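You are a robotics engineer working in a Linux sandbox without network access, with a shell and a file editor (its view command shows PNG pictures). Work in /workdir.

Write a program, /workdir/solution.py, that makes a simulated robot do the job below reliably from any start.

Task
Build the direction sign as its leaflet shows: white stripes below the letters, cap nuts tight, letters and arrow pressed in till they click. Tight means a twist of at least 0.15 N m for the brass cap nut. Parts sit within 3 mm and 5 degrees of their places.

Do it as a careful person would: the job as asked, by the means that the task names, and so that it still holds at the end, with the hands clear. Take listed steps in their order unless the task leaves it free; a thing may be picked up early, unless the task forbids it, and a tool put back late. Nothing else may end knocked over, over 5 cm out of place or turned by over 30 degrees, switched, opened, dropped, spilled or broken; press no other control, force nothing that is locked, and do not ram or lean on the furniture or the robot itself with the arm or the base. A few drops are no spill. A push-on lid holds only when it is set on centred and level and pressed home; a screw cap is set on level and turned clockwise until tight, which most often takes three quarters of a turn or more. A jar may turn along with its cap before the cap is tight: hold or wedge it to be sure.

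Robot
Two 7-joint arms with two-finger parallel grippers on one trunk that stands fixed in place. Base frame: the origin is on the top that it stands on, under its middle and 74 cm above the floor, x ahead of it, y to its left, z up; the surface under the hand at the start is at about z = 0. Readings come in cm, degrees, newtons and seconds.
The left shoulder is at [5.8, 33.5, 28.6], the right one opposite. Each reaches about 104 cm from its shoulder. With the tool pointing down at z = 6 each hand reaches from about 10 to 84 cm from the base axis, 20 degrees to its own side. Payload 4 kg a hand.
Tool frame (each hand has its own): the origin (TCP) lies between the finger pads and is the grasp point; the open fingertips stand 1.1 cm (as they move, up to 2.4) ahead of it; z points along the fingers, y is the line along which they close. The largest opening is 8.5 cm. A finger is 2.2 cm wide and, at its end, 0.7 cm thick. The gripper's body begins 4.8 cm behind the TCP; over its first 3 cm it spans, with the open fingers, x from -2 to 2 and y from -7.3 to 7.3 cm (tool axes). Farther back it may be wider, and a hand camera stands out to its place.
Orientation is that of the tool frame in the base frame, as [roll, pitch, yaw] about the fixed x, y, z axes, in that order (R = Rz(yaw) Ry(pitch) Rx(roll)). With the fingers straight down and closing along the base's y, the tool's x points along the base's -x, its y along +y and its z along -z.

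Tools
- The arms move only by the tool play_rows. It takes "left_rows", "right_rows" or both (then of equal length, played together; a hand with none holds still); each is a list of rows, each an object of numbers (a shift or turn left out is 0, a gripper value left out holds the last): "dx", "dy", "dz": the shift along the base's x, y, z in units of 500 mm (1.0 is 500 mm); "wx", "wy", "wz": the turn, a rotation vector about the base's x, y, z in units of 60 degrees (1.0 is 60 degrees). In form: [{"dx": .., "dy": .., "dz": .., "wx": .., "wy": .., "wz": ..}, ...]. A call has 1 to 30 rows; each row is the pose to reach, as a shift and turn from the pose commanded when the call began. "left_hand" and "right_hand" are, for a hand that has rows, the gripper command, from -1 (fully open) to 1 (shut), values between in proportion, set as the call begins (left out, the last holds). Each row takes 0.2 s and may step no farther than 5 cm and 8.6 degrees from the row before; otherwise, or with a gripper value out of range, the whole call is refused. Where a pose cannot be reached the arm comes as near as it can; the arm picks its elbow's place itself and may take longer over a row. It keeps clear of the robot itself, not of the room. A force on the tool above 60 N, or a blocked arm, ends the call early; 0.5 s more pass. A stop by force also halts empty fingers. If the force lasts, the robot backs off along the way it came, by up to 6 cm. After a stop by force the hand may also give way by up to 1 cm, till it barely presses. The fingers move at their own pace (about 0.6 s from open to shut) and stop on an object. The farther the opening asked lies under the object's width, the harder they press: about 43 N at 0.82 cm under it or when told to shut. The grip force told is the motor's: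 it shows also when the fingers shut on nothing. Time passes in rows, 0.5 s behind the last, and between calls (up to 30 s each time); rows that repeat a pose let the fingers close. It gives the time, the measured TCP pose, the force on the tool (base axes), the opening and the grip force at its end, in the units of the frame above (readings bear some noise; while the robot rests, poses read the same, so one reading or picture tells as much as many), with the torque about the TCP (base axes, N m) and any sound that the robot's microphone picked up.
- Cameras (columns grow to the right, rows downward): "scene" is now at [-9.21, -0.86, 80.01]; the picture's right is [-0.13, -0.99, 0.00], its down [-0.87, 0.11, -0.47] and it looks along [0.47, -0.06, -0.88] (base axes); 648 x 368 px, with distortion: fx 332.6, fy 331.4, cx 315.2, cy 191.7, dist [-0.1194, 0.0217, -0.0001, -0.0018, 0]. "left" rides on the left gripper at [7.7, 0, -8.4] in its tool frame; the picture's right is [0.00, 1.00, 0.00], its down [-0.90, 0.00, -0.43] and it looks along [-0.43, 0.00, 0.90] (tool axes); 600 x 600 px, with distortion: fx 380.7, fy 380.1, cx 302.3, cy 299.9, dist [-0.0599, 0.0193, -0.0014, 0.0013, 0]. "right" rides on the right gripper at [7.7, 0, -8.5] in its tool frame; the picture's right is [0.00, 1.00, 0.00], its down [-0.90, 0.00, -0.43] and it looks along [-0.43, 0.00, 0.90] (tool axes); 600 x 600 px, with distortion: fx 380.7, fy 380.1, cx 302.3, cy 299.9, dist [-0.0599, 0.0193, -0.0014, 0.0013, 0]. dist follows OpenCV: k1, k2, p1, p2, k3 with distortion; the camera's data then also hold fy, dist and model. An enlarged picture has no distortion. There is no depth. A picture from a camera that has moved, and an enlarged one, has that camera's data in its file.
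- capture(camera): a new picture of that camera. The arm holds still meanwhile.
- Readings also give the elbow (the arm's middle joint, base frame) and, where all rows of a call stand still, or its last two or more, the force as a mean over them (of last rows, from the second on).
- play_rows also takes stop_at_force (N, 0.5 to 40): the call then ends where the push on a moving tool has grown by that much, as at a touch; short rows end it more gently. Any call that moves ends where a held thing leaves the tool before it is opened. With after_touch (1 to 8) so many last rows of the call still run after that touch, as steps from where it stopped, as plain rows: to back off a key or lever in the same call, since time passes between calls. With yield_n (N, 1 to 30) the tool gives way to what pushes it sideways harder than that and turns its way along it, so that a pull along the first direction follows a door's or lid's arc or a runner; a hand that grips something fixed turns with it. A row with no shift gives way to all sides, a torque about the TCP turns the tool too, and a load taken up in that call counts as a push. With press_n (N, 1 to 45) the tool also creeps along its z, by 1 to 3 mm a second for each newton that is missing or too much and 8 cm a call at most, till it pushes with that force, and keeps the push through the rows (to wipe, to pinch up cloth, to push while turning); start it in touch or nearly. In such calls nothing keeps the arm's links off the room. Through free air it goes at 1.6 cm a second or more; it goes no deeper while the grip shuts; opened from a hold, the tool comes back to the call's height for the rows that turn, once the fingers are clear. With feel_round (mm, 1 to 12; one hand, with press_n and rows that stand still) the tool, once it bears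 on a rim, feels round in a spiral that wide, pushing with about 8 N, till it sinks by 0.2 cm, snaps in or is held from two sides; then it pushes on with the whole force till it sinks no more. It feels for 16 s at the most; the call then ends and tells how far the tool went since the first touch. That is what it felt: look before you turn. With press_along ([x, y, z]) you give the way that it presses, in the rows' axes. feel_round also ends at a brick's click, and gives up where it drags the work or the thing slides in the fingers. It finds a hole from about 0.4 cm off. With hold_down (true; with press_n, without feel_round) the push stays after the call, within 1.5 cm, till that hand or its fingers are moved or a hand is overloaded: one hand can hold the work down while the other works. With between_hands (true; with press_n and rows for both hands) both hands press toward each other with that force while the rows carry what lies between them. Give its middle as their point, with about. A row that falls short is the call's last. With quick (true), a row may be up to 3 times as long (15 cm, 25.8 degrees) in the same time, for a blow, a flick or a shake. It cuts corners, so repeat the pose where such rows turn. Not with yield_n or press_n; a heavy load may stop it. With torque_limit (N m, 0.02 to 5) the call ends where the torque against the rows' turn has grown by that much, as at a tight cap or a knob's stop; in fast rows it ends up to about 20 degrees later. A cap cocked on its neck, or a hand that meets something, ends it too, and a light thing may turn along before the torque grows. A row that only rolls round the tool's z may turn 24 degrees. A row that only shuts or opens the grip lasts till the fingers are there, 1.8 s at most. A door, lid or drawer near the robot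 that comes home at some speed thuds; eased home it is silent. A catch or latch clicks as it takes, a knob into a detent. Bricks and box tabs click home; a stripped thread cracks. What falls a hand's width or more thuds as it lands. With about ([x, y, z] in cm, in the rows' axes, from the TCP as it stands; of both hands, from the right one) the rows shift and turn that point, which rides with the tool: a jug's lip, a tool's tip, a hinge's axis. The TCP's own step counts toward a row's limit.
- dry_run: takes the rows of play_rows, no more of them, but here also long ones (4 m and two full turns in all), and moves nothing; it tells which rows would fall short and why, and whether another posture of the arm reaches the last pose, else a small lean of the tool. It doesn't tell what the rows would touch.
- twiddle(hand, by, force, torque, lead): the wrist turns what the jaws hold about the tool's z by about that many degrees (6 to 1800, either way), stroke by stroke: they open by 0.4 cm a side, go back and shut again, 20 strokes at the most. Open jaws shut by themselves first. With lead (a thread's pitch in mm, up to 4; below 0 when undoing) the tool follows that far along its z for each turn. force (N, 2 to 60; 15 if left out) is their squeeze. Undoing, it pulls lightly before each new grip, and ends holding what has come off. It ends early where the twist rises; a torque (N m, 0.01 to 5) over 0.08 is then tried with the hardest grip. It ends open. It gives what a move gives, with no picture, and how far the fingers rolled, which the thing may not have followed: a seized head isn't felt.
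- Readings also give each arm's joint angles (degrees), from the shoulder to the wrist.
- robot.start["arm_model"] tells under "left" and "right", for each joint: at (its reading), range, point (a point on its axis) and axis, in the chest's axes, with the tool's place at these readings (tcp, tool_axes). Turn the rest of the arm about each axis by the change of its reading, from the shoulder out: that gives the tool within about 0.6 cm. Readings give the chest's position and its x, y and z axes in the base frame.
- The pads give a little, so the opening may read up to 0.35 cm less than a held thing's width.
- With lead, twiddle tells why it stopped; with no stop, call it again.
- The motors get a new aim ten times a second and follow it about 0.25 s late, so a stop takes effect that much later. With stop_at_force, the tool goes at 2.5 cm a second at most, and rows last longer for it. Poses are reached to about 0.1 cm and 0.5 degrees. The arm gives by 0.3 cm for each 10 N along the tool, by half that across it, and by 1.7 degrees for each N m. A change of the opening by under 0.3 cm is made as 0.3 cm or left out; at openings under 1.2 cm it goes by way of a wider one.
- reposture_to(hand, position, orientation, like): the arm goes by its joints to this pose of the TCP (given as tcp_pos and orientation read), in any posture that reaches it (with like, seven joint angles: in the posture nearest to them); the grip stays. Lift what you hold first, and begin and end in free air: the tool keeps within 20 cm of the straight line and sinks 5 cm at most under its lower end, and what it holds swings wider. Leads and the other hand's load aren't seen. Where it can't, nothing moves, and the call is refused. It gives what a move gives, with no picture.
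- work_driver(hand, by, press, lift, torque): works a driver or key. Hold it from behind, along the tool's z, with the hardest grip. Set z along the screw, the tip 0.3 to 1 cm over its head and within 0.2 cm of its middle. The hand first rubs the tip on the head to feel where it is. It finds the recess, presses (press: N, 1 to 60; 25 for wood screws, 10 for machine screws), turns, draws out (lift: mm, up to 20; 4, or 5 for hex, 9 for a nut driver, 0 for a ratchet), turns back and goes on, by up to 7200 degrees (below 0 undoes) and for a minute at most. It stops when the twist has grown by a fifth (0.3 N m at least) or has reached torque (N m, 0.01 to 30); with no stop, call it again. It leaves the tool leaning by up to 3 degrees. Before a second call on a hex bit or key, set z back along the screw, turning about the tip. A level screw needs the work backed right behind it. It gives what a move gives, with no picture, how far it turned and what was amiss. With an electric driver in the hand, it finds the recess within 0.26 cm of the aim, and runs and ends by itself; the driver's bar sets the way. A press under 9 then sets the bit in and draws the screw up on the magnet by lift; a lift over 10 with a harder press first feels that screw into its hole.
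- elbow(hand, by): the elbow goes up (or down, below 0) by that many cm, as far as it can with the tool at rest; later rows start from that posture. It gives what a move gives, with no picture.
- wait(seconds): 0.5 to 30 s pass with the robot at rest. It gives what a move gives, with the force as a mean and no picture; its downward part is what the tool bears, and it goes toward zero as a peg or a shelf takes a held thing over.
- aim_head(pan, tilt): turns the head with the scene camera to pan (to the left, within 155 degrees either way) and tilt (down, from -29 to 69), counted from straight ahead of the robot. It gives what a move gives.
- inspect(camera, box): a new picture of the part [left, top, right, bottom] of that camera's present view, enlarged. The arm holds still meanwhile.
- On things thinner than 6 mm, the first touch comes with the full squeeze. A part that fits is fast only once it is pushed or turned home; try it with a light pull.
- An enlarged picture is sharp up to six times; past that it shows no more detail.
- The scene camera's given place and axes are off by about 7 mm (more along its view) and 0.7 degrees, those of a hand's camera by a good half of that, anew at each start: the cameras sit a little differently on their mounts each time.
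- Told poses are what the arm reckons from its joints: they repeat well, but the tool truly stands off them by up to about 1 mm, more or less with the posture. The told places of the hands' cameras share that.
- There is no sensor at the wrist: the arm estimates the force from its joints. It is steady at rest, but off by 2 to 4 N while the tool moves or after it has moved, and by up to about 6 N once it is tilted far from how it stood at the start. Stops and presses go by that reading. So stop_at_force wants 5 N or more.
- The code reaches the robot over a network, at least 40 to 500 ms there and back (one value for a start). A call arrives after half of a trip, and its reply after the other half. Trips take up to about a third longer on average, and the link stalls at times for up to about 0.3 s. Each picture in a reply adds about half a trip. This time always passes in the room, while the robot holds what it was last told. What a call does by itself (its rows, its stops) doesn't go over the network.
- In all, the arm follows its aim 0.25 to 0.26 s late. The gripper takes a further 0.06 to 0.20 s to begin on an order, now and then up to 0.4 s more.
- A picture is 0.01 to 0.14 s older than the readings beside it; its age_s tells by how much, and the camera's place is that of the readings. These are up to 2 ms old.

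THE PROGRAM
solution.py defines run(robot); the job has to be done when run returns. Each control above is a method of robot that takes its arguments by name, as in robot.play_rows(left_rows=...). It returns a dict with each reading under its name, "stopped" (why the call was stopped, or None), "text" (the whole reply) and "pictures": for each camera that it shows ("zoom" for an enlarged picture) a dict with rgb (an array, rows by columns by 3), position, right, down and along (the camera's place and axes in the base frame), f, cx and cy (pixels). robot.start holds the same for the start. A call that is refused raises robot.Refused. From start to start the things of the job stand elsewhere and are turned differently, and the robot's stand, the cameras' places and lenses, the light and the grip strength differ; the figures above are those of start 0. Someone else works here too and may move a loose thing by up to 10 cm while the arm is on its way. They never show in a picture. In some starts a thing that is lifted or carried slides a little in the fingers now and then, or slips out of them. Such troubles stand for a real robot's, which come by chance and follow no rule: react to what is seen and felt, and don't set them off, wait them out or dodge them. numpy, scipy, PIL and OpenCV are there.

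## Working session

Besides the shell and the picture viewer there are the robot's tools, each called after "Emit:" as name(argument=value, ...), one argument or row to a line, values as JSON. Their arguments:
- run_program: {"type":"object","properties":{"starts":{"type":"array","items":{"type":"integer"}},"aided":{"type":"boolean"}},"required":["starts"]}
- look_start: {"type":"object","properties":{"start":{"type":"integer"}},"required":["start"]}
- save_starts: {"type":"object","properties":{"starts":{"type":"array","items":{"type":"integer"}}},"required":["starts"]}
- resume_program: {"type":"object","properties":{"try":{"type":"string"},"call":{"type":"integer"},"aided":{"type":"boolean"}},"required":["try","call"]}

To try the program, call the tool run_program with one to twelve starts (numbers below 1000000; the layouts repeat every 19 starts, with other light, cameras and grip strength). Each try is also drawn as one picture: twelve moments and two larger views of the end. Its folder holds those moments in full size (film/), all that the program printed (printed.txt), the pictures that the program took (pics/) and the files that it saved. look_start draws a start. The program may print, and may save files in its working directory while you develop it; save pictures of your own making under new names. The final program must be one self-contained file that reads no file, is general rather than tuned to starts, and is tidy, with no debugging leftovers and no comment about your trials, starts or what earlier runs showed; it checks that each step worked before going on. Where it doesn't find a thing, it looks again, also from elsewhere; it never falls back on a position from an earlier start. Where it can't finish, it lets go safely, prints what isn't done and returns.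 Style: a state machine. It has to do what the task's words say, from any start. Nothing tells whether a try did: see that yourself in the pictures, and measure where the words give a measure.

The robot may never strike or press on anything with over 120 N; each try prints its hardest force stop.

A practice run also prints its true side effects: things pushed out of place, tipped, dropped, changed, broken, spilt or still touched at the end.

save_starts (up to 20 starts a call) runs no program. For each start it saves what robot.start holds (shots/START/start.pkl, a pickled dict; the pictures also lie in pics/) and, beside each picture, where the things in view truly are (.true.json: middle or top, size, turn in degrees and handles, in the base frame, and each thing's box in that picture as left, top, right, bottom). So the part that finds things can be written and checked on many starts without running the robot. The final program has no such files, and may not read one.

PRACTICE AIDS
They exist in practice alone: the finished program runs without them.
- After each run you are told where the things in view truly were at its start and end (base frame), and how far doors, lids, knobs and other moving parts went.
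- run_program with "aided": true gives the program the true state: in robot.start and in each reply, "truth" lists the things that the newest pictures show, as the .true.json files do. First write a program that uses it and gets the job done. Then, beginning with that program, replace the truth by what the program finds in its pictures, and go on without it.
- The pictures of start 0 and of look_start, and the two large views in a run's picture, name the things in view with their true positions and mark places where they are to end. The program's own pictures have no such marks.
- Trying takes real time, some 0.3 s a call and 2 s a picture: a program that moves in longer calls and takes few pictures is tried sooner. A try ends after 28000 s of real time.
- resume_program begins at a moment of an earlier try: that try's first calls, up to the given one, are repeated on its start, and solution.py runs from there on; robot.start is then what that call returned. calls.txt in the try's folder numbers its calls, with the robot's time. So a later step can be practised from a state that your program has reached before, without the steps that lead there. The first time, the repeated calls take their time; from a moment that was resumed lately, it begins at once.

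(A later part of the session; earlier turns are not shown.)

```bash
cd /workdir; cat src/55_grasps.py
```

```text
# ---------------------------------------------------------------- choosing a grasp

FINGER_PLAY = 0.8           # the fingers open this much wider than the part
FINGER_MARGIN = 0.12        # and keep this far from other things
HOVER = 4.0                 # the hand comes in from this far
MOST_TILT = 51.0
FIRST_STROKE = 135          # a nut is turned by so much before it is let go for the first time
DETOUR = 3.0                # what it costs to put a part down on the way
SWEEP = 7.0                 # a part that cannot be taken where it lies is pushed so far
DEPTHS = np.arange(-2.5, 0.95, 0.05)
OFFSETS = np.arange(-2, 3) * 0.275
# Middle, width, direction and cost of the pinches; the dear ones hold a letter by its corners.
LETTER_PINCHES = {
    "E": [((0, 0), 4.2, 0, 0), ((0, 1.2), 3.0, 90, 1), ((0, -1.2), 3.0, 90, 1)],
    "X": [((0, 0), 4.2, 0, 0), ((0, 2.0), 3.4, 90, 3), ((0, -2.0), 3.4, 90, 3)],
    "T": [((0, 0), 4.2, 0, 0), ((0, -0.5), 0.9, 90, 1), ((0, 1.65), 3.2, 90, 1.5)],
    "W": [((0, 0), 4.2, 0, 0), ((0, 2.0), 5.2, 90, 3)],
    "C": [((0.3, 0), 4.2, 0, 0), ((0, 1.25), 3.2, 90, 2), ((0, -1.25), 3.2, 90, 2)],
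    "arrow": [((-1.2, 0), 1.2, 0, 0), ((0, 0), 5.2, 90, 2), ((0.3, 0), 3.8, 0, 3)]}


class Pinch:
    """Two opposite faces of a part that the fingers can hold, from the given angles round their normal."""

    def __init__(self, shape, origin, width, angles, rotation=np.eye(4), offsets=(0,), cost=0.0, margin=FINGER_MARGIN):
        self.frame = shift(*origin) @ rotation @ spin(y=180)
        self.width, self.angles, self.offsets, self.cost, self.margin = width, angles, offsets, cost, margin
        x, z = (values.ravel() for values in np.meshgrid(*[np.arange(-2.45, 2.5, 0.1)] * 2))
        self.faces = [np.c_[x, z][shape.gap(apply(self.frame, np.c_[x, np.full(len(x), side * (width / 2 - 0.08)), z])) < 0.01]
                      for side in (-1, 1)]
        points = apply(inverse(self.frame), shape.edges[:, :3])
        self.in_the_way = points[np.abs(points[:, 1]) > width / 2 + 0.15][:, ::2]
        self.best = max(self.area(0, offset, self.own_depth(0, offset)) for offset in offsets)

    def under_pads(self, points, angle, offset, margin=0.0):
        """Of points in the plane of the faces, the ones in the pads' way, and how deep they lie."""
        cosine, sine = math.cos(math.radians(angle)), math.sin(math.radians(angle))
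        points = points[np.abs(points @ (cosine, -sine) - offset) < FINGER_WIDTH / 2 + margin]
        return points, points @ (sine, cosine)

    def area(self, angle, offset, depth):
        """How much of the smaller face the pads cover; nothing, if they do not press against each other."""
        covered = [np.sort(points[depths < depth, 0]) for points, depths in (self.under_pads(face, angle, offset) for face in self.faces)]
        count = min(map(len, covered))
        opposite = count and max(x[len(x) // 7] for x in covered) <= min(x[-1 - len(x) // 7] for x in covered)
        return count if opposite else 0

    def own_depth(self, angle, offset):
        """How deep the fingertips may go before they would meet the part beside its faces."""
        return self.under_pads(self.in_the_way, angle, offset, 0.1)[1].min(initial=DEPTHS[-1] + 0.1) - 0.1

    def depths(self, frame, angle, gap):
        """For each of the offsets, how far past the faces' middle the fingertips may go."""
        x = np.unique(np.add.outer(self.offsets, np.linspace(-0.5, 0.5, 9) * FINGER_WIDTH).round(3))
        outer = FINGER_PLAY / 2 + FINGER_THICKNESS + 0.25 * np.maximum(-DEPTHS, 0)
        y = np.array([-1, 1])[:, None, None] * (self.width / 2 + np.array([0, 0.5, 1])[:, None] * outer)
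        points = np.stack(np.broadcast_arrays(x[:, None, None], y.reshape(6, -1), DEPTHS), axis=-1)
        blocked = (gap(apply(frame @ self.frame @ spin(y=angle), points)) < self.margin).any(axis=1)
        limits = np.where(blocked.any(axis=1), DEPTHS[blocked.argmax(axis=1)] - 0.05, DEPTHS[-1])
        return {offset: limits[np.abs(x - offset) < FINGER_WIDTH / 2 + 0.01].min(initial=self.own_depth(angle, offset)) for offset in self.offsets}


class Grasp:
    def __init__(self, pinch, angle, offset, depth, flipped):
        self.pinch, self.angle, self.offset, self.depth, self.flipped = pinch, angle, offset, depth, flipped
        self.width = pinch.width
        self.tool = (pinch.frame @ spin(y=angle) @ shift(x=offset, z=depth - finger_reach(pinch.width))
                     @ spin(z=180 * flipped))
        self.quality = min(1.0, pinch.area(angle, offset, depth) / pinch.best)


def pinches_of(kind):
    shape = SHAPES[kind]
    slight, any_way = (0, 12, -12, 24, -24), (0, 15, -15, 30, -30, 45, -45, 90, -90, 135, -135, 180)
    steep = (62, -62) + any_way[5:]
    if kind == "barrel":
        return [Pinch(shape, (0, 0, 0.9), 1.88, any_way[:7] + (62, 90), offsets=OFFSETS),
                Pinch(shape, (0, 0, 0.9), BARREL_HEIGHT, (0,), spin(x=90), OFFSETS, cost=1.0)]
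    if kind == "nut":
        return [Pinch(shape, (0, 0, 0.6), NUT_WIDTH, any_way + (62, 118), offsets=OFFSETS)]
    if kind == "I":
        return [Pinch(shape, (0, 0, 0.6), 4.2, any_way + (40, -40, 50, -50), offsets=np.arange(-4, 5) * 0.1375, margin=0.0),
                Pinch(shape, (0, 0, 0.6), 1.2, slight + steep, spin(z=90), cost=1.0),
                Pinch(shape, (0, 0, 0.6), 1.2, (0, 180), spin(y=90) @ spin(z=90), cost=1.0)]
    if kind in LETTERS:
        return [Pinch(shape, (*middle, 0.6), width, slight + steep, spin(z=yaw), 1.5 * OFFSETS, cost)
                for middle, width, yaw, cost in LETTER_PINCHES[kind]] + [
                Pinch(shape, (0, 0, 0.6), LETTER_THICKNESS, range(0, 360, 15), spin(x=90), np.arange(-6, 7) * 0.275, 1.0)]
    return [Pinch(shape, (along, 0, 0.3), 5.8, slight, cost=abs(along) / 3, margin=0.0) for along in (0, 3, -3, 6, -6)]


PINCHES = {kind: pinches_of(kind) for kind in (*LETTERS, *ROW_ACROSS, *ROUND)}


class Transfer:
    """One hand takes a part from one pose to another; the poses are the ones that the grasp refers to."""

    def __init__(self, hand, grasp, start, goal, cost):
        self.hand, self.grasp, self.start, self.goal, self.cost = hand, grasp, start, goal, cost


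class Planner:
    """Finds transfers for a part. What it works out for one pose is kept for the next search."""

    def __init__(self, body, bench, part, hidden):
        self.body, self.bench, self.part = body, bench, part
        self.hidden = hidden        # points of the table that no picture has shown
        self.known = {}

    def gap(self, points):
        return self.bench.gap(points, self.part)

    def remembered(self, key, work_out):
            self.known[key] = work_out()

    def hand_fits(self, hand, tool, opening, roll):
        """The arm's posture at a tool pose and its cost, if the hand is clear of the things there
        and can roll on by so much."""
        if self.body.arms[hand].span(tool) is None:
            return None, math.inf
        spheres = hand_spheres(opening)
        gaps = self.gap(apply(tool, spheres[:, :3])) - spheres[:, 3]
        if gaps.min() < 0.2:
            return None, math.inf
        poses = [tool @ shift(z=-HOVER), shift(z=HOVER + 2) @ tool] + [tool @ spin(z=angle) for angle in range(0, roll + 1, 27)]
        posture, cost = self.body.reach(hand, poses, opening=opening)
        return posture, cost + max(0.0, 1.5 - gaps.min())

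    def options(self, frames, pinch, angle):
        """The poses in which a pinch can be had from an angle, with the tool's tilt and the depths."""
        found = []
        for frame in frames:
            tilt = angle_between((frame @ pinch.frame @ spin(y=angle))[:3, 2], -UP)
            if tilt < MOST_TILT:
                key = (frame.round(3).tobytes(), id(pinch), angle)
                found.append((frame, tilt, self.remembered(key, lambda: pinch.depths(frame, angle, self.gap)), key))
        return found

    def transfer(self, starts, goals, straight=False, leeway=0.0, limit=math.inf, least=0.25):
        """The best transfer between any of the poses that costs less than the limit. The fingers may
        go so much leeway deeper than there is room for at the goal."""
        best = None
        ways = [(pinch.cost + abs(angle) / 60, pinch, angle) for pinch in PINCHES[self.part.kind]
                for angle in pinch.angles if not (straight and angle)]
        for base, pinch, angle in sorted(ways, key=lambda way: way[0]):
            if base >= limit:
                break
            picks = self.options(starts, pinch, angle)
            places = self.options(goals, pinch, angle) if any(pinch.area(angle, *depth) >= least * pinch.best for pick in picks for depth in pick[2].items()) else []
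            pairs = []
            for pick in picks:
                for place in places:
                    depths = [(offset, round(min(pick[2][offset], place[2][offset] + leeway), 2)) for offset in pinch.offsets]
                    grasps = [self.remembered((id(pinch), angle, *depth), lambda: [Grasp(pinch, angle, *depth, flipped) for flipped in (0, 1)])
                              for depth in depths if not (straight and depth[0])]
                    both = max(grasps, key=lambda pair: pair[0].quality - 0.1 * abs(pair[0].offset))
                    if both[0].quality >= least:
                        cost = base + 6 * (1 - both[0].quality) ** 2 + (pick[1] + place[1]) / 40
                        pairs += [(cost, grasp, pick, place) for grasp in both]
            for cost, grasp, pick, place in sorted(pairs, key=lambda pair: pair[0]):
                if cost >= limit:
                    break
                for hand in HANDS:
                    ends = []
                    for (frame, _, _, key), roll in ((pick, 0), (place, FIRST_STROKE * straight)):
                        ends.append(self.remembered((hand, grasp.flipped, key), lambda: self.hand_fits(
                            hand, frame @ grasp.tool, grasp.width + FINGER_PLAY, roll)))
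                        if ends[-1][0] is None:
                            break
                    else:
                        total = cost + ends[0][1] + ends[1][1] + np.abs(ends[0][0] - ends[1][0]).max() / 300
                        if total < limit:
                            best, limit = Transfer(hand, grasp, pick[0], place[0], total), total
        return best

    def resting_poses(self, spot, rests):
        """For each way to put the part down at a spot, the poses that a grasp may refer to."""
        for rest in rests:
            for yaw in range(0, 360, 30) if self.part.kind not in ROUND or abs(rest[2, 2]) < 0.5 else (0,):
                frame = pose(spot) @ spin(z=yaw) @ rest
                if self.gap(apply(shift(z=0.3) @ frame, self.part.shape.edges[:, :3])).min() > 0.25:
                    yield equivalents(self.part.kind, frame)

    def free_spots(self):
        """Places on the table with room round them, the ones that both hands reach best first."""
        x, y = (values.ravel() for values in np.meshgrid(np.arange(14, 58, 2.0), np.arange(-50, 51, 2.0)))
        spots = np.c_[x, y, np.zeros(len(x))]
        ring = np.pad(circle(1, corners=12), ((0, 0), (0, 1)))
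        radius = min(self.part.shape.radius, 3.2) + 1.8
        round_about = spots[:, None] + np.concatenate([ring * radius, ring * radius / 2, [(0, 0, 0)]]) + (0, 0, 0.7)
        free = (self.gap(round_about).min(axis=1) > 0.69) & (self.body.room.gap(spots + (0, 0, 12)) > 6)
        free &= self.body.room.on_table(spots, 8)
        free &= (np.linalg.norm(spots[:, None, :2] - self.hidden[:, :2], axis=2) > 3).all(axis=1)
        awkward = sum(np.abs(np.linalg.norm(spots[:, :2] - arm.shoulder[:2], axis=1) - 45) ** 2 for arm in self.body.arms.values())
        chosen = []
        for spot in spots[free][np.argsort(awkward[free])]:
            if all(np.linalg.norm(spot - other) > 7 for other in chosen):
                chosen.append(spot)
        return chosen[:14]

    def by_way_of_table(self, starts, goals, straight, leeway, limit):
        """The first of two transfers that get the part to its goal by way of a spot on the table."""
        best, rest = None, resting(self.part.shape, (1, 0, 0) if self.part.kind == "I" else -UP)
        for spot in self.free_spots():
            for between in self.resting_poses(spot, [rest]):
                second = self.transfer(between, goals, straight, leeway, limit)
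                first = second and self.transfer(starts, between, limit=limit - second.cost, least=0.15)
                if first:
                    best, limit = first, first.cost + second.cost
                    best.cost = limit
            if best:
                break
        return best

    def turn_up(self, starts):
        """A transfer to the table that brings a part that has fallen over nearer to upright: to a stable pose,
        else to one from which it topples the right way."""
        usual, leaning, rare = LYING[self.part.kind]
        toppling, sloping = ([resting(self.part.shape, (*side, -slope)) for side in circle(1, corners=8)] for slope in (0.09, 0.55))
        tilt, spots, best, limit = angle_between(starts[0][:3, 2], UP), self.free_spots()[:3], None, math.inf
        for rests, least, doubt in ((usual[:1] + rare, 45, 0), (leaning, 45, 0.5), (sloping, -10, 1), (toppling[::2], 45, 2)):
            rests = [rest for rest in rests if least < tilt - angle_between(rest[:3, 2], UP) < 100]
            found = self.to_table(starts, rests, spots, limit - doubt)
            if found:
                best, limit = found, found.cost + doubt
        return best

    def aside(self, starts):
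        """A transfer that takes the part, as it lies, to where there is more room."""
        spots = [spot for spot in self.free_spots() if np.linalg.norm(spot - self.part.middle) > 5][:3]
        return self.to_table(starts, [resting(self.part.shape, -starts[0][2, :3])], spots)

    def to_table(self, starts, rests, spots, limit=math.inf):
        """The best transfer to the first of some spots on the table that there is one to."""
        transfers = (self.transfer(starts, sum(self.resting_poses(spot, rests), []), limit=limit, least=0.15) for spot in spots)
        return next(filter(None, transfers), None)

    def firm_gap(self, points):
        """Distance of points from the things that would not give way to the part."""
        firm = copy.copy(self.bench)
        firm.loose = [other for other in firm.loose if other.kind in ROW_ACROSS]
        return firm.gap(points, self.part)

    def way_out(self):
        """The shortest step aside after which nothing hangs over the part, or None."""
        points = apply(self.part.frame, self.part.shape.edges[:, :3])
        ways = np.pad(circle(1, corners=8), ((0, 0), (0, 1))) @ spin(z=-heading(self.bench.plate.frame))[:3, :3]
        room = min(0, self.firm_gap(points).min()) - 0.12
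        for step in [np.zeros(3)] + [length * way for length in (0.4, 0.8, 1.2, 1.8, 2.5) for way in ways]:
            path = np.array([step / 2] + [step + height * UP for height in np.arange(0, 3.1, 0.3)]) + 0.1 * UP
            if self.firm_gap(points + path[:, None]).min() > room:
                return step
        return None

    def sweep(self):
        """A hand and the poses through which its shut fingers push the part toward the open table.
        A letter that stands on edge is pushed over onto its pins, a barrel or nut so that it does not roll.
        A slat is dragged by its top."""
        part, spots = self.part, np.array(self.free_spots() or [(35, 0, 0)])
        points = apply(part.frame, part.shape.edges[:, :3])
        slat, standing = part.kind in ROW_ACROSS, on_edge(part.kind, part.frame)
        level = part.middle[2] + 0.1 if slat else points[:, 2].min() + (0.6 * np.ptp(points[:, 2]) if standing else 0.4)
        finger = np.concatenate([prism.edges[:, :3] for prism in SHAPES["finger"].prisms[:2]])
        tips = np.concatenate([finger, finger * (1, -1, 1)]) + (0, 0, finger_reach(0))
        spheres, options = hand_spheres(0), []
        room = min(0.1, self.firm_gap(points + 0.3 * UP).min() - 0.1)
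        for way in np.pad(circle(1, corners=16), ((0, 0), (0, 1))) @ spin(z=-heading((part if slat else self.bench.plate).frame))[:3, :3]:
            swept = points + 0.3 * UP + np.linspace(1, SWEEP, 7)[:, None, None] * way
            if self.firm_gap(swept).min() > room and self.body.room.on_table(swept, 2).all():
                facing = way @ part.frame[:3, 2]
                left = (np.linalg.norm(spots - part.middle - SWEEP * way, axis=1).min() + 200 * (self.gap(swept).min() < 0.1)
                        + 60 * standing * facing - 8 * (part.kind in ROUND) * abs(facing))
                options += [(left + 2 * lean.any() + (yaw % 180 == 0), way, lean, math.degrees(math.atan2(way[1], way[0])) + yaw)
                            for lean in np.r_[[(0, 0)], circle(22, corners=8)] for yaw in range(0, 360, 90)]
        for _, way, lean, yaw in sorted(options, key=lambda option: option[0]):
            tool = spin(*lean) @ pointing_down((0, 0, 0), yaw)
            tool = pose(part.middle * (1, 1, 0) - tool[:3, 2] * (1, 1, 0) * finger_reach(0)) @ tool
            tool = shift(z=level - apply(tool, tips)[:, 2].min()) @ tool
            backs = np.arange(0, part.shape.radius + 4, 0.2)
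            gaps = part.shape.gap(apply(inverse(part.frame), apply(tool, tips) - backs[:, None, None] * way)).min(axis=1)
            back = 0 if slat else backs[gaps < 0.4].max(initial=0) + 0.2
            path = [pose(way * (along - back)) @ tool for along in np.linspace(0, SWEEP + 0.6, 6)]
            path = [path[0] @ shift(z=-HOVER)] + path
            if all(self.gap(apply(step, tips)).min() > 0.15 and (self.gap(apply(step, spheres[:, :3])) - spheres[:, 3]).min() > 0.2 for step in path):
                cost, hand = min((self.body.reach(hand, path, opening=0)[1], hand) for hand in HANDS)
                if cost < math.inf:
                    return hand, path
        raise Trouble(f"the {part.kind} can be neither taken nor pushed from where it lies")

    def plan(self, goals, straight=False, leeway=0.0):
        """The next transfer, or None if the part cannot be taken as it lies, and whether it ends at one of the goals."""
        kind = self.part.kind
        starts = equivalents(kind, self.part.frame)
        if self.way_out() is None:
            return None, False
        if kind in KIT and kind not in ("barrel", "I") and self.part.frame[2, 2] < 0.5:
            return self.turn_up(starts) or self.aside(starts), False
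        goals = [frame for goal in goals for frame in equivalents(kind, goal)]
        direct = self.transfer(starts, goals, straight, leeway)
        if direct is None and self.transfer(starts, starts, least=0.2) is None:
            return None, False
        if direct is None or direct.cost > DETOUR + 3:
            detour = self.by_way_of_table(starts, goals, straight, leeway, direct.cost - DETOUR if direct else math.inf)
            if detour:
                return detour, False
        return (direct, True) if direct else (self.aside(starts), False)
```

```bash
cd /workdir; cat src/50_bench.py src/64_fallen.py
```

```text
# ---------------------------------------------------------------- what lies on the table

ROUND = ("barrel", "nut")
KIT = {"barrel": 4, "nut": 4, **dict.fromkeys(LETTERS, 1)}
ORDER = ("barrel", "green", "blue", "nut", "I", "E", "X", "T", "W", "C", "arrow")
SLAT_LEVEL = PLATE_TOP + BARREL_HEIGHT
SURE = 0.5          # a part that matches its picture less well than this may be something else, or lie otherwise


def seats(kind):
    """Where parts of this kind belong, relative to the plate."""
    if kind in ROUND:
        return [shift(*stud, PLATE_TOP if kind == "barrel" else SLAT_LEVEL + SLAT_THICKNESS) for stud in STUDS]
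    if kind in ROW_ACROSS:
        return [shift(0, ROW_ACROSS[kind], SLAT_LEVEL)]
    colour, place = LETTERS[kind][:2]
    return [seats(colour)[0] @ shift(place, 0, SLAT_THICKNESS)]


def entry_depth(kind):
    """How far above its seat a part meets its studs or holes."""
    return PIN_LENGTH if kind in LETTERS else STUD_TOP - seats(kind)[0][2, 3]


def release_height(kind):
    """How far above its seat a part is let go."""
    return 0.4 if kind == "I" else 0.15 if kind in LETTERS else 0.0


def in_place(kind, off):
    """Whether a part that is so far off its seat is on its studs or in its holes."""
    return np.linalg.norm(off[:2, 3]) < 0.25 and -0.4 < off[2, 3] < (0.85 if kind == "nut" else 0.5) and angle_between(off[:3, 2], UP) < 6


class Part:
    def __init__(self, kind, frame, worth=1.0):
        self.kind, self.shape, self.frame = kind, SHAPES[kind], frame
        self.worth = worth      # how well the picture matched
        self.failures = 0

    @property
    def middle(self):
        return apply(self.frame, self.shape.middle)


def equivalents(kind, frame):
    """The poses in which a part of this kind looks the same as in the given one."""
    if kind in ("X", "I"):
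        return [frame, frame @ spin(z=180)]
    if kind not in ROUND:
        return [frame]
    axis = frame[:3, 2]
    level = unit(np.cross(UP, axis)) if abs(axis[2]) < 0.98 else unit(np.cross(axis, (1, 0, 0)))
    frame = pose(frame[:3, 3], np.c_[np.cross(level, axis), level, axis])
    frames = [frame @ spin(z=angle) for angle in range(0, 360, 30)]
    if kind == "barrel":
        frames += [other @ shift(z=BARREL_HEIGHT) @ spin(y=180) for other in frames]
    return frames


def turned_over(kind, frame, angle=180):
    """The pose in which a part has the same outline, but another side up."""
    middle = pose(SHAPES[kind].middle)
    return frame @ middle @ (spin(x=angle) if kind in ("E", "C", "arrow") else spin(y=angle)) @ inverse(middle)


def turns_alike(kind):
    """The angles by which a part can be turned over and keep its outline."""
    return (90, 180, 270) if kind == "I" else (180,)


def on_edge(kind, frame):
    """Whether a letter stands on one of its narrow sides."""
    return kind in LETTERS and kind != "I" and abs(frame[2, 2]) < 0.7


def look_alikes(kind, frame):
    """The poses that a part's pose may have been mistaken for."""
    if kind in ROUND:
        spot = shift(*apply(frame, SHAPES[kind].middle) - (0, 0, 0.9))
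        return [spot @ spin(z=yaw) @ way for way in LYING[kind][0] + LYING[kind][2]
                for yaw in range(0, 1 if abs(way[2, 2]) > 0.5 else 180 if kind == "barrel" else 360, 30)]
    return [way for angle in turns_alike(kind) if kind in LETTERS for way in stable_near(kind, turned_over(kind, frame, angle))]


def resting(shape, down):
    """The pose on the table, over the origin, in which a direction of the shape points down."""
    axis = np.cross(down, -UP) if abs(down[2]) < 0.9999 else np.array([0, 1.0, 0])
    frame = spin(*unit(axis) * angle_between(down, -UP)) @ shift(*-shape.middle)
    return shift(z=-apply(frame, shape.corners)[:, 2].min()) @ frame


def lying_poses(kind):
    """The ways that a part can lie: the usual, the leaning and the rare ones."""
    shape = SHAPES[kind]
    if kind in ROUND:
        return [resting(shape, -UP)], [], [resting(shape, down) for down in ((1, 0, 0), UP)[:1 + (kind == "nut")]]
    hull, weight = ConvexHull(shape.corners).equations, shape.filling.mean(axis=0)
    downs = [-UP]
    for plane in hull:
        foot = weight - (plane[:3] @ weight + plane[3]) * plane[:3]
        if (hull[:, :3] @ foot + hull[:, 3]).max() < 0.005 and all(angle_between(plane[:3], down) > 8 for down in downs):
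            downs.append(plane[:3])
    usual = [abs(down[0]) > 0.9 if kind == "I" else down[2] < -0.9 for down in downs]
    upright = np.array([1.0, 0, 0]) if kind == "I" else -UP
    leaning = [turn(upright * lean) @ turn((0, 27, 0)) @ upright for lean in range(0, 360, 45)]
    return ([resting(shape, down) for down, often in zip(downs, usual) if often], [resting(shape, down) for down in leaning],
            [resting(shape, down) for down, often in zip(downs, usual) if not often])


LYING = {kind: lying_poses(kind) for kind in KIT}


class Bench:
    """The things on the table, as far as they have been seen."""

    def __init__(self):
        self.fixtures = []      # the wooden board and the slats' rests
        self.plate = None
        self.loose = []
        self.built = []         # the parts on the plate; their frames are relative to it

    def fitted(self):
        """The built parts where they now are."""
        return [Part(part.kind, self.plate.frame @ part.frame) for part in self.built]

    def studs(self):
        return [Part("stud", self.plate.frame @ shift(*stud)) for stud in STUDS] if self.plate else []

    def sign(self):
        """Shapes and poses of the plate and of what is built on it."""
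        return [(part.shape, part.frame) for part in [self.plate] + self.fitted()] if self.plate else []

    def whole_sign(self):
        """The plate and what is built on it as one shape."""
        return Shape(*self.plate.shape.prisms, *(part.shape.prisms[0].moved(part.frame[:3, 3]) for part in self.built))

    def of_kind(self, kind):
        return [part for part in self.loose if part.kind == kind]

    def nearest(self, part, radius):
        """The loose part of the same kind that lies nearest to a part, within a radius, or None."""
        near = [other for other in self.of_kind(part.kind) if np.linalg.norm(other.middle - part.middle) < radius]
        return min(near, key=lambda other: np.linalg.norm(other.middle - part.middle), default=None)

    def free_seats(self, kind):
        taken = [part.middle for part in self.built if part.kind == kind]
        return [seat for seat in seats(kind) if all(np.linalg.norm(seat[:3, 3] - middle) > 3 for middle in taken)]

    def seat_of(self, part):
        """The free seat that a loose part is in, or None."""
        for seat in self.free_seats(part.kind):
            for frame in equivalents(part.kind, part.frame):
                off = inverse(self.plate.frame @ seat) @ frame
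                if in_place(part.kind, off) and abs(heading(off)) < 20:
                    return seat
        return None

    def to_do(self):
        return [kind for kind in ORDER if self.free_seats(kind)]

    def wanted(self):
        """The kinds of small parts that are not built in yet, with their numbers."""
        left = {kind: count - sum(part.kind == kind for part in self.built) for kind, count in KIT.items()}
        return {kind: count for kind, count in left.items() if count}

    def things(self, without=None):
        return [(part.shape, part.frame) for part in self.fixtures + self.loose if part is not without] + self.sign()

    def gap(self, points, without=None, matters=3.0):
        """Distance of points from the table and the things on it, right as far as it matters."""
        gaps = points[..., 2].copy()
        middle = points.reshape(-1, 3).mean(axis=0)
        spread = np.linalg.norm(points - middle, axis=-1).max()
        for shape, frame in self.things(without):
            back = inverse(frame)
            if box_gap(apply(back, middle), shape.low, shape.high) < spread + matters:
                gaps = np.minimum(gaps, shape.gap(apply(back, points)))
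        return gaps

# ---------------------------------------------------------------- finding a part that has fallen any way up

STUDY_RADIUS = 10.0


def lattice(*axes):
    return np.stack(np.meshgrid(*axes), axis=-1).reshape(-1, len(axes))


def attitudes(kind):
    """Poses, with the middle in the origin, that are spread over all the ways in which a part can lie."""
    heights, angles = np.linspace(-0.995, 0.995, 130), np.arange(130) * math.pi * (3 - math.sqrt(5))
    if kind in ROUND:
        heights, angles = np.cos(np.linspace(0, math.pi, 13)), np.zeros(13)
    downs = np.c_[np.sqrt(1 - heights ** 2)[:, None] * np.c_[np.cos(angles), np.sin(angles)], heights]
    rests = [pose((0, 0, 0), resting(SHAPES[kind], down)[:3, :3]) @ pose(-SHAPES[kind].middle) for down in downs]
    return [spin(z=yaw) @ rest for rest in rests for yaw in range(0, 360, 18)]


class Study:
    """Looks for a part of one kind, round a point, in pictures from several sides."""

    def __init__(self, kind, pictures, bench, room, point):
        self.kind, self.shape, self.pictures, self.bench = kind, SHAPES[kind], pictures, bench
        spotters = [Spotter(picture, bench, room, point[:2] - STUDY_RADIUS - 8, point[:2] + STUDY_RADIUS + 8) for picture in pictures]
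        self.spotters = [spotter for spotter in spotters if spotter.open.any()] or spotters
        self.votes = [((2 * spotter.evidence[colour_of(kind)] - 1) * spotter.plan.visible).astype(np.float32)
                      for spotter in self.spotters]
        self.points = lattice(*[np.arange(-STUDY_RADIUS, STUDY_RADIUS, 0.35)] * 2, np.arange(0.3, 8, 0.35)) + point * (1, 1, 0)

    def lumps(self):
        """Middles of the places that most pictures show in the part's colour, the largest first."""
        votes = np.mean([map_coordinates(votes, spotter.plan.pixels(self.points).T[::-1], order=1)
                         for votes, spotter in zip(self.votes, self.spotters)], axis=0)
        points = self.points[votes > 0.35]
        points = points[self.bench.gap(points) > 0] if len(points) else points
        for _ in range(4):
            if len(points) < 15:
                return
            tree = cKDTree(points)
            near = np.linalg.norm(points - points[tree.query_ball_point(points, 1.2, return_length=True).argmax()], axis=1) < self.shape.radius + 1
            DEBUG("  lump", points[near].mean(axis=0).round(1), near.sum(), level=2)
            yield points[near].mean(axis=0)
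            points = points[~near]

    def guesses(self, middle, count=14):
        """The poses near a point whose outlines match the pictures best."""
        places = middle + lattice(*[np.arange(-1.6, 1.7, 0.2)] * 2, np.arange(-2.4, 1.9, 0.3))
        places = places[self.bench.gap(places) > 0]
        views, found = [], []
        for votes, spotter in zip(self.votes, self.spotters):
            centre = np.round(spotter.plan.pixels(middle)).astype(int)
            window = cv2.getRectSubPix(votes, (121, 121), tuple(map(float, centre)))
            views.append((spotter, window, np.round(spotter.plan.pixels(places) - spotter.plan.pixels(middle)).astype(int) - centre + 60))
        for attitude in attitudes(self.kind):
            scores = np.zeros(len(places))
            for spotter, window, moved in views:
                mask, corner = spotter.outline(self.shape, pose(middle) @ attitude)
                matches = cv2.matchTemplate(window, mask.astype(np.float32), cv2.TM_CCORR)
                scores += matches[tuple(np.clip(moved + corner, 0, np.array(matches.shape[::-1]) - 1).T[::-1])]
            found.append((scores.max(), pose(places[scores.argmax()]) @ attitude))
        chosen = []
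        for _, frame in sorted(found, key=lambda guess: -guess[0]):
            if self.sunk(frame) < 1 and not any(np.linalg.norm(twist_between(other, same)[3:]) < 25
                                                for other in chosen for same in equivalents(self.kind, frame)):
                chosen.append(frame)
                if len(chosen) == count:
                    break
        return chosen

    def sunk(self, frame):
        """How deep the part would be in other things, apart from its pins."""
        return max(0.0, -self.bench.gap(apply(frame, self.shape.prisms[0].edges[:, :3])).min())

    def fitted(self, guess):
        """The merit, the pose and the edges' support of a fit."""
        cover = self.bench.things()
        frame, share = fit(self.shape, guess, self.pictures, (1, 1, 1, 30, 30, 30), (0.4, 0.3) + COARSE_TO_FINE[:-1], cover)
        DEBUG("   study", apply(frame, self.shape.middle).round(1), round(heading(frame)), round(angle_between(frame[:3, 2], UP)), round(share, 2), round(merit(self.shape, frame, self.pictures, cover)), round(self.sunk(frame), 2), level=3)
        return merit(self.shape, frame, self.pictures, cover) - 1000 * max(self.sunk(frame) - 0.3, 0), frame, share

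    def part(self, hunches):
        """The part as it lies, or None. The hunches are poses that it may have."""
        fits = [self.fitted(frame) for frame in hunches]
        for middle in itertools.chain(self.lumps(), [None]):
            fits += [self.fitted(guess) for guess in self.guesses(middle)] if middle is not None else []
            if not fits:
                continue
            _, frame, _ = max(fits, key=lambda way: way[0])
            fits += [self.fitted(turned_over(self.kind, frame, angle)) for angle in turns_alike(self.kind)]
            _, frame, share = max(fits, key=lambda way: way[0])
            DEBUG("studied", self.kind, middle if middle is None else middle.round(1), apply(frame, self.shape.middle).round(2), round(heading(frame)), round(angle_between(frame[:3, 2], UP)), round(share, 2), sorted(round(way[0]) for way in fits)[::-1][:6])
            if share > SURE:
                DEBUG; [DEBUG_PIC(f"study{k}", picture, [(self.shape, frame)], self.bench.things()) for k, picture in enumerate(self.pictures)]
                return Part(self.kind, frame, share)
        return None
```

```bash
cd /workdir; cat src/62_small.py src/70_eyes.py
```

```text
# ---------------------------------------------------------------- finding the small parts

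def colour_of(kind):
    return "brass" if kind == "nut" else "white"


def resting_places(part, frame, eye, bench):
    """The poses along the line of sight in which a part rests on the table, on a thing or with its pins in a thing."""
    ray = unit(apply(frame, part.shape.middle) - eye)
    points = apply(frame, part.shape.edges[:, :3])
    steps = -points[:, 2].min() / ray[2] - np.arange(0, 7, 0.1)
    gaps = bench.gap(points + steps[:, None, None] * ray, part, 0.5)
    rests = [steps[0]] * bool(gaps[0].min() > -0.45)
    upright = part.kind in LETTERS and frame[2, 2] > 0.99
    for bearing in (gaps, gaps[:, :len(part.shape.prisms[0].edges)])[:1 + upright]:
        touching = np.flatnonzero(bearing[:-1].min(axis=1) < 0)
        if len(touching) and (touching[-1] > 3 or not rests):
            rests.append(steps[touching[-1]] - 0.05)
    return [pose(ray * step) @ frame for step in rests]


def stable_near(kind, frame):
    """The stable poses, with the middle in the same place, that a part's pose is not far from."""
    middle, poses = apply(frame, SHAPES[kind].middle), []
    for way in LYING[kind][0] + LYING[kind][2]:
        up = frame[:3, :3] @ way[2, :3]
        if angle_between(up, UP) < 35:
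            poses.append(pose(middle) @ spin(*unit(np.cross(up, UP)) * angle_between(up, UP)) @ pose(-middle) @ frame)
    return poses


class Spotter:
    """Looks for small parts in one picture."""

    def __init__(self, picture, bench, room, low, high):
        self.picture, self.bench = picture, bench
        self.riddles = []       # colours and middles of the patches that no part explains well
        self.plan = plan = Plan(picture, low, high, 1.0, 8)
        self.open = plan.visible & room.on_table(plan.cells, -2)
        outside = plan.refined(picture.inside(picture.project(plan.coarse), 4)) < 0.6
        self.border = cv2.dilate(outside.astype(np.uint8), np.ones((7, 7)), borderValue=1) > 0
        dark = ~plan.clear_of([(part.shape, part.frame) for part in bench.loose if part.kind in ROW_ACROSS] + bench.sign(), 0.3)
        table = table_cells(plan, room, ~dark)
        if table.sum() < 200:
            self.open[:] = False
            table = ~self.open
        colours = plan.unlike(table)
        white = likeness("white", *colours) * np.where(dark, ramp(colours[2], -0.35, -0.1), 1)
        brass = cv2.morphologyEx(likeness("nut", *colours), cv2.MORPH_CLOSE, np.ones((9, 9)))
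        self.evidence = {"white": white.astype(np.float32), "brass": brass.astype(np.float32)}
        for part in bench.loose + bench.fitted() + bench.studs():
            if part.kind in ROW_ACROSS:
                self.explain(SHAPES["stripe"], part.frame)
            else:
                self.explain(part.shape, part.frame)

    def outline(self, shape, frame, top=False):
        """The cells that a part covers, or its upper faces alone, as a small mask and the place of its corner."""
        points = shape.skin[shape.gap(shape.skin + 0.2 * frame[2, :3]) > 0.03] if top else shape.skin
        pixels = np.round(self.plan.pixels(apply(frame, points))).astype(int)
        corner = pixels.min(axis=0) - 1
        mask = np.zeros(pixels.max(axis=0)[::-1] - corner[::-1] + 2, np.uint8)
        mask[pixels[:, 1] - corner[1], pixels[:, 0] - corner[0]] = 1
        return cv2.morphologyEx(mask, cv2.MORPH_CLOSE, np.ones((3, 3)), borderValue=0), corner

    def cells(self, shape, frame, top=False):
        mask, corner = self.outline(shape, frame, top)
        return cv2.warpAffine(mask, np.float32([(1, 0, corner[0]), (0, 1, corner[1])]), self.open.shape[::-1])

    def explain(self, shape, frame):
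        covered = cv2.dilate(self.cells(shape, frame), np.ones((7, 7))) > 0
        for evidence in self.evidence.values():
            evidence[covered] = np.minimum(evidence[covered], 0.45)

    def blobs(self):
        """Middles and colours of the patches that nothing explains and that show as a whole, the largest first."""
        found = []
        for colour, evidence in self.evidence.items():
            mask = cv2.morphologyEx((evidence > 0.5).astype(np.uint8), cv2.MORPH_OPEN, np.ones((4, 4)))
            count, labels, stats, middles = cv2.connectedComponentsWithStats(mask)
            for k in range(1, count):
                area = stats[k, cv2.CC_STAT_AREA] / self.plan.scale ** 2
                if 1.2 < area < 70 and self.open[labels == k].mean() > 0.6 and not self.border[labels == k].any():
                    found.append((area, colour, stats[k, :4], self.plan.places(middles[k])))
        return sorted(found, key=lambda blob: -blob[0])

    def guesses(self, kinds, colour, box, middle, rarity):
        """Poses whose outlines match a patch, the best first."""
        left, top = np.maximum(box[:2] - 14, 0)
        window = 2 * self.evidence[colour][top:box[1] + box[3] + 14, left:box[0] + box[2] + 14] - 1
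        window = cv2.copyMakeBorder(window, *[24] * 4, cv2.BORDER_CONSTANT, value=-1)
        found = []
        for kind in kinds:
            for way in LYING[kind][rarity]:
                for yaw in (0,) if kind in ROUND and not rarity else range(0, 360, 12):
                    frame = pose(middle * (1, 1, 0)) @ spin(z=yaw) @ way
                    mask, corner = self.outline(SHAPES[kind], frame, on_edge(kind, frame))
                    if mask.shape[0] <= window.shape[0] and mask.shape[1] <= window.shape[1]:
                        _, score, _, pixel = cv2.minMaxLoc(cv2.matchTemplate(window, mask.astype(np.float32), cv2.TM_CCORR))
                        moved = (np.array(pixel) + (left - 24, top - 24) - corner) / self.plan.scale
                        found.append((score, kind, shift(*moved) @ frame))
        chosen = []
        for score, kind, frame in sorted(found, key=lambda guess: -guess[0]):
            alike = [other for name, other in chosen if name == kind]
            if len(alike) < (3, 3, 5)[rarity] and not any(np.linalg.norm(twist_between(other, same)[3:]) < 30
                                          for other in alike for same in equivalents(kind, frame)):
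                chosen.append((kind, frame))
                if len(chosen) == (5, 5, 10)[rarity]:
                    break
        return chosen

    def judged(self, kind, frame, patch, leaning, weight):
        """A part fitted to the picture; its worth tells how well it explains a patch, from 0 to 1."""
        part, (area, colour) = Part(kind, frame, 0.0), patch[:2]
        reaches, eye = (0.2, 0.13, 0.08, 0.05, 0.03), self.picture.eye
        fits = [fit(part.shape, guess, [self.picture], (1, 1, 0.3, 15, 15, 30), reaches) if leaning
                else fit_lying(part.shape, guess, [self.picture], reaches) for guess in resting_places(part, frame, eye, self.bench)]
        frame, edges = max(fits, key=lambda way: way[1] - 0.03 * apply(way[0], part.shape.middle)[2], default=(frame, 0))
        part.frame = min(resting_places(part, frame, eye, self.bench), key=lambda place: distance(place, frame), default=frame)
        filled = self.evidence[colour][(self.cells(part.shape, frame) > 0) & self.open]
        lit = self.evidence[colour][(self.cells(part.shape, frame, on_edge(kind, frame)) > 0) & self.open]
        full = min(1.0, lit.sum() / max(len(lit), 1) / (0.9 if kind in LETTERS else 0.7))
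        DEBUG("   judge", kind, part.middle.round(1), round(heading(frame)), round(angle_between(frame[:3, 2], UP)), round(edges, 2), round(full, 2), np.sum(filled > .5) / 64, level=3)
        share = min(1.0, np.sum(filled > 0.5) / self.plan.scale ** 2 / area)
        points = apply(part.frame, part.shape.edges[:, :3])
        if leaning and share > 0.8 and not (self.bench.gap(points, part) < np.minimum(points[:, 2] - 0.01, 0.4)).any():
            weight *= 0.8       # there is nothing to lean on
        if edges > (0.3 if kind == "barrel" else 0.45) and full > 0.6:
            part.worth = weight * edges * full ** 2 * share
        return part

    def identify(self, kinds, patch, expected):
        """The part that explains a patch best, or None. Rarer ways to lie are tried only if the usual ones fit badly."""
        tried, best = [], None
        if expected and expected.kind in kinds and np.linalg.norm(expected.middle - patch[3]) < 2:
            tried.append(self.judged(expected.kind, expected.frame, patch, False, 0.95))
        for rarity, weight in enumerate((1, 0.9, 0.7)):
            for kind, frame in self.guesses(kinds, *patch[1:], rarity):
                tried.append(self.judged(kind, frame, patch, rarity == 1, weight))
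                if tried[-1].worth > 0.85:
                    return tried[-1]
            best = max(tried, key=lambda part: part.worth, default=None)
            if best and best.kind in LETTERS and rarity < 2:
                tried += [self.judged(best.kind, frame, patch, False, weight) for frame in stable_near(best.kind, best.frame)]
                tried.append(self.judged(best.kind, best.frame, patch, True, 0.9))
                best = max(tried, key=lambda part: part.worth)
            if best and best.worth > 0.55:
                break
        return best if best and best.worth > 0.22 else None

    def parts(self, kinds, expected=None):
        """The parts of these kinds that the picture shows, apart from the ones explained before."""
        found, hopeless = [], []
        while True:
            blobs = [blob for blob in self.blobs() if not any(np.array_equal(blob[2], box) for box in hopeless)]
            if not blobs:
                return found
            _, colour, box, _ = blobs[0]
            DEBUG("  blob", colour, blobs[0][3].round(1), round(blobs[0][0], 1), level=2)
            best = self.identify([kind for kind in kinds if colour_of(kind) == colour], blobs[0], expected)
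            DEBUG("  ->", best and (best.kind, round(best.worth, 2)), level=2)
            if not best or best.worth < SURE:
                self.riddles.append((colour, blobs[0][3]))
            if best:
                found.append(best)
                self.explain(best.shape, best.frame)
            else:
                hopeless.append(box)

# ---------------------------------------------------------------- looking

# The furniture, from the middle of the wooden board that is screwed to the table.
TABLE_CORNERS = ((-42.6, -93.5), (37.7, 32.0))
RESTS = {"green": (0.4, -62.0), "blue": (0.4, -71.0)}
# Yaw, tilt, distance and step aside of the views from which a hand camera is calibrated.
CALIBRATION_VIEWS = [(0, 13, 40, 0)] + [(*view, aside) for view in ((0, 13, 30), (60, -8, 26), (125, 24, 27), (10, 34, 24), (-55, -8, 28), (-120, 20, 25))
                                        for aside in (-9, 9)]
HEAD_AIMS = ((-10, 66), (-25, 60), (10, 60), (-10, 50))


class Eyes:
    """Keeps the bench and the room up to date from pictures."""

    def __init__(self, body, bench):
        self.body, self.bench, self.room = body, bench, body.room
        self.grid = self.unseen = None
        self.riddles = []       # colours and places of the patches that were not made out
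        self.refuted = []       # parts that were thought to be seen, but are not there

    def wide_views(self):
        """Pictures from the head with the arms out of the way, one aim after the other."""
        for hand in HANDS:
            self.body.park(hand)
        for pan, tilt in HEAD_AIMS:
            self.body.aim_head(pan, tilt)
            yield self.body.picture("scene")

    def find_room(self):
        first = self.body.covered(copy.copy(self.body.cameras["scene"].first))
        for picture in itertools.chain([first], self.wide_views()):
            board = find_large("board", picture, Room(), (-5, -90), (80, 80))
            if board is not None:
                self.set_board(board)
                self.room.leaflet = find_leaflet(picture, self.room)
                if self.room.leaflet is not None:
                    return
        raise Trouble("the wooden board and the leaflet were not found")

    def set_board(self, frame):
        self.room.table = tuple(frame[:2, 3] + corner for corner in TABLE_CORNERS)
        self.bench.fixtures = [Part("board", frame)] + [Part("rest", shift(*frame[:2, 3] + place)) for place in RESTS.values()]

    def find_plate(self):
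        slats = [part.kind for part in self.bench.built if part.kind in ROW_ACROSS]
        for picture in self.wide_views():
            frame = find_large("plate", picture, self.room, *self.room.table, slats)
            if frame is not None:
                self.set_plate(frame)
                return
        raise Trouble("the backplate was not found")

    def set_plate(self, frame):
        """The plate looks the same both ways round: it keeps the way that it had, or is read from the robot's side."""
        way = self.bench.plate.frame[:3, 0] if self.bench.plate else (0.2, -1, 0)
        level = shift(*frame[:2, 3]) @ spin(z=heading(frame))
        self.bench.plate = Part("plate", level if level[:3, 0] @ way > 0 else level @ spin(z=180))

    def set_slats(self, picture, low, high):
        """Finds the loose slats anew that a picture shows between two corners. The head sees them only roughly."""
        for colour in ROW_ACROSS:
            frame = find_large(colour, picture, self.room, low, high) if self.bench.free_seats(colour) else None
            if frame is None or picture.camera.name == "scene" and any(
                    angle_between(known.frame[:3, 3] - picture.eye, frame[:3, 3] - picture.eye) < 1 for known in self.bench.of_kind(colour)):
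                continue
            ray, sunk = frame[:3, 3] - picture.eye, min(frame[2, 3], 0)
            self.bench.loose = [part for part in self.bench.loose if part.kind != colour] + [Part(colour, pose(-sunk * ray / ray[2]) @ frame)]

    def hand_view(self, hand, point, away, yaws, tilts, aside=0.0):
        """Goes to the first of the viewpoints that the hand reaches with ease; tells whether there was one."""
        options = []
        for yaw, tilt in itertools.product(yaws, tilts):
            tool = self.body.viewpoint(hand, point, away, yaw, tilt) @ shift(y=aside)
            posture, cost = self.body.reach(hand, [tool], TRAVEL_FLOOR)
            view = posture is not None and self.body.foreseen(hand, tool, posture)
            if view and view.shows(point[None]).all() and view.shows(0.75 * point[None] + 0.25 * view.eye, grow=2).all():
                options.append((cost + 0.05 * len(options), hand, tool))
                if cost < 1 and self.go_to_any(options[-1:]):
                    return True
        return self.go_to_any(options) is not None

    def go_to_any(self, options):
        """Takes a hand to the cheapest of some poses that it finds a way to; returns that hand, or None."""
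        for _, hand, tool in sorted(options, key=lambda option: option[0])[:4]:
            with contextlib.suppress(NoWay):
                self.body.travel(hand, tool)
                return hand
        return None

    def calibrate(self, hand, kinds, middle):
        """Finds the hand camera's true place from views of large things from several sides; returns those things."""
        camera = self.body.cameras[hand]
        outward = math.degrees(math.atan2(*(middle - self.body.arms[hand].shoulder)[1::-1]))
        for _ in range(3):
            pictures = []
            for yaw, tilt, away, aside in CALIBRATION_VIEWS:
                yaws, tilts = outward + yaw * np.array([1, 0.8, 0.6, 0.4]), (tilt, (tilt + 13) / 2, 13)
                if self.hand_view(hand, middle, away, yaws, tilts, aside):
                    pictures.append(self.body.picture(hand))
            camera.correction, camera.offsets = np.eye(4), np.zeros(7)
            parts = [Part(kind, find_large(kind, first, self.room, middle[:2] - 32, middle[:2] + 32)) for kind in kinds for first in pictures[:1]]
            parts = [part for part in parts if part.frame is not None]
            if not parts:
                continue
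            levels = [shift(*part.frame[:2, 3], REST_TOP * (part.kind in RESTS)) @ spin(z=heading(part.frame)) for part in parts]
            frames = adjust([(part.shape, level, np.array(ON_LEVEL)) for part, level in zip(parts, levels)], pictures,
                            (0.8, 0.6, 0.4, 0.3, 0.2, 0.13, 0.08, 0.05, 0.04, 0.03), camera)
            parts = [Part(part.kind, frame) for part, frame in zip(parts, frames)]
            shares = [max(support(part.shape, part.frame, [picture]) for part in parts) for picture in pictures]
            DEBUG("calibrated", hand, twist_between(np.eye(4), camera.correction), camera.offsets.round(2), [part.frame[:3, 3].round(2).tolist() for part in parts], np.round(shares, 2))
            if len(pictures) >= 7 and min(shares) > 0.4:
                return parts
            middle = np.mean([part.middle for part in parts], axis=0)
        raise Trouble(f"the {hand} camera could not be calibrated")

    def calibrate_head(self, anchors):
        """Finds the head camera's true place from large things whose poses the hand cameras have given."""
        camera, wide = self.body.cameras["scene"], next(self.wide_views())
        camera.correction = np.eye(4)
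        points, pixels = [], []
        for part in anchors:
            seen = find_large(part.kind, wide, self.room, part.middle[:2] - 22, part.middle[:2] + 22)
            if seen is not None and distance(seen, part.frame) < 6:
                corners = part.shape.corners[part.shape.corners[:, 2] > 0]
                points.append(apply(part.frame, corners))
                pixels.append(wide.project(apply(seen if seen[:3, 0] @ part.frame[:3, 0] > 0 else seen @ spin(z=180), corners)))

        def misfit(twist):
            camera.correction = twisted(np.eye(4), twist)
            return np.concatenate([twist / 0.7] + [(wide.project(known) - shown).ravel() for known, shown in zip(points, pixels)])

        misfit(least_squares(misfit, np.zeros(6), loss="soft_l1").x)
        DEBUG("head", len(points), twist_between(np.eye(4), camera.correction), np.abs(misfit(twist_between(np.eye(4), camera.correction))[6:]).max(initial=0).round(2))

    def tiles(self):
        """Enlarged pictures from the head that cover the table."""
        wide = next(self.wide_views())
        pixels = wide.project(self.grid)
        size = np.array(wide.rgb.shape[1::-1])
        pixels = pixels[wide.shows(self.grid)]
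        low, high, tile = np.maximum(pixels.min(axis=0) - 8, 0), np.minimum(pixels.max(axis=0) + 8, size), size // 3
        counts = np.ceil((high - low - 32) / (tile - 32)).astype(int)
        corners = itertools.product(*(np.linspace(low[k], high[k] - tile[k], counts[k]) for k in (0, 1)))
        return [self.body.picture("scene", (*corner, *(corner + tile))) for corner in map(np.array, corners)
                if (box_gap(pixels, corner + 10, corner + tile - 10) < 0).any()]

    def set_up(self):
        """Finds the room, calibrates the cameras and finds the parts."""
        self.find_room()
        board, = self.calibrate("left", ["board"], self.bench.fixtures[0].middle)
        self.set_board(board.frame)
        self.bench.loose = self.calibrate("right", list(RESTS), board.middle + (*np.mean(list(RESTS.values()), axis=0), 0))
        self.calibrate_head([board] + self.bench.loose)
        x, y = np.meshgrid(*(np.arange(low + 2, high - 1, 2.0) for low, high in zip(*self.room.table)))
        grid = np.c_[x.ravel(), y.ravel(), np.ones(x.size)]
        near = np.min([np.linalg.norm(grid[:, :2] - arm.shoulder[:2], axis=1) for arm in self.body.arms.values()], axis=0)
        self.grid = grid[(near < 80) & (near > 5) & (np.linalg.norm(grid[:, :2], axis=1) > 5) & (self.room.gap(grid) > -1)]
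        self.survey()

    def survey(self):
        """Looks over the whole table from the head."""
        self.find_plate()
        wide = next(self.wide_views())
        wide.cover = []
        leaflet = find_leaflet(wide, self.room)
        self.room.leaflet = self.room.leaflet if leaflet is None else leaflet
        self.set_slats(self.body.covered(wide), *self.room.table)
        self.unseen = np.ones(len(self.grid), bool)
        done = []
        for picture in self.tiles():
            done += self.update(picture, keep=done)

    def update(self, picture, middle=None, radius=40.0, keep=(), expected=None):
        """Finds the small parts anew that a picture shows in full, round a point; returns them."""
        shown = self.grid[picture.shows(self.grid)]
        if middle is not None:
            shown = shown[np.abs(shown - middle)[:, :2].max(axis=1) < radius]
        if len(shown) < 4:
            return []
        low, high = shown[:, :2].min(axis=0) - 3, shown[:, :2].max(axis=0) + 3
        ring = np.pad(circle(1, corners=10), ((0, 0), (0, 1)))

        def in_view(points, margin):
            round_about = (points[:, None] + margin * ring).reshape(-1, 3)
            clear = picture.shows(round_about, grow=0.5) & (box_gap(round_about[:, :2], low, high) < 0)
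            return clear.reshape(len(points), -1).all(axis=1)

        self.bench.loose = [part for part in self.bench.loose if part.kind not in KIT or part in keep
                            or not in_view(part.middle[None], part.shape.radius + 0.8)[0]]
        spotter = Spotter(picture, self.bench, self.room, low, high)
        found = [part for part in spotter.parts(self.bench.wanted(), expected) if part.worth > SURE or not any(
            other.kind == part.kind and np.linalg.norm(other.middle - part.middle) < 3 for other in self.refuted)]
        self.riddles = [riddle for riddle in self.riddles if not in_view(riddle[1][None], 3.0)[0]] + spotter.riddles
        self.bench.loose += found
        self.unseen &= ~in_view(self.grid, 3.0)
        DEBUG("seen", picture.camera.name, *[(part.kind, part.middle.round(1).tolist(), round(part.worth, 2)) for part in found])
        return found

    def riddles_round(self, point, kind, radius=math.inf):
        """The places near a point where a part of a kind may lie that was not made out, well apart, the nearest first."""
        chosen = []
        for colour, place in sorted(self.riddles, key=lambda riddle: np.linalg.norm(riddle[1] - point)):
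            if (kind in KIT and colour == colour_of(kind) and np.linalg.norm((place - point)[:2]) < radius
                    and all(np.linalg.norm(place - other) > 6 for other in chosen)):
                chosen.append(place)
        return chosen

    def search(self, kind):
        """Looks with the hand cameras at the unseen places until a part of the kind is found."""
        for _ in range(40):
            if self.bench.of_kind(kind) or not self.unseen.any():
                break
            cells = self.grid[self.unseen]
            weights = np.exp(-0.5 * (np.linalg.norm(cells - self.bench.plate.middle, axis=1) / 30) ** 2)
            crowd = np.exp(-0.5 * np.sum((cells[:, None] - cells) ** 2, axis=2) / 3 ** 2) @ weights
            target = cells[crowd.argmax()]
            options = []
            for hand, yaw, tilt in itertools.product(HANDS, range(0, 360, 45), (13, -15, 35)):
                tool = self.body.viewpoint(hand, target, 32, yaw, tilt)
                posture, cost = self.body.reach(hand, [tool], TRAVEL_FLOOR)
                if posture is not None:
                    shown = self.body.foreseen(hand, tool, posture).shows(cells, grow=2.5)
                    shown &= np.linalg.norm(cells - target, axis=1) < 20
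                    cost += np.abs(posture - self.body.posture(hand)).max() / 100
                    options += [(-weights[shown].sum() / (6 + cost), hand, tool)] * bool(shown[crowd.argmax()])
            hand = self.go_to_any(options)
            if hand:
                picture = self.body.picture(hand)
                if kind in ROW_ACROSS:
                    self.set_slats(picture, target[:2] - 35, target[:2] + 35)
                self.update(picture, target, 26, keep=list(self.bench.loose))
            self.unseen &= np.linalg.norm(self.grid - target, axis=1) > 4
        return self.bench.of_kind(kind)
```

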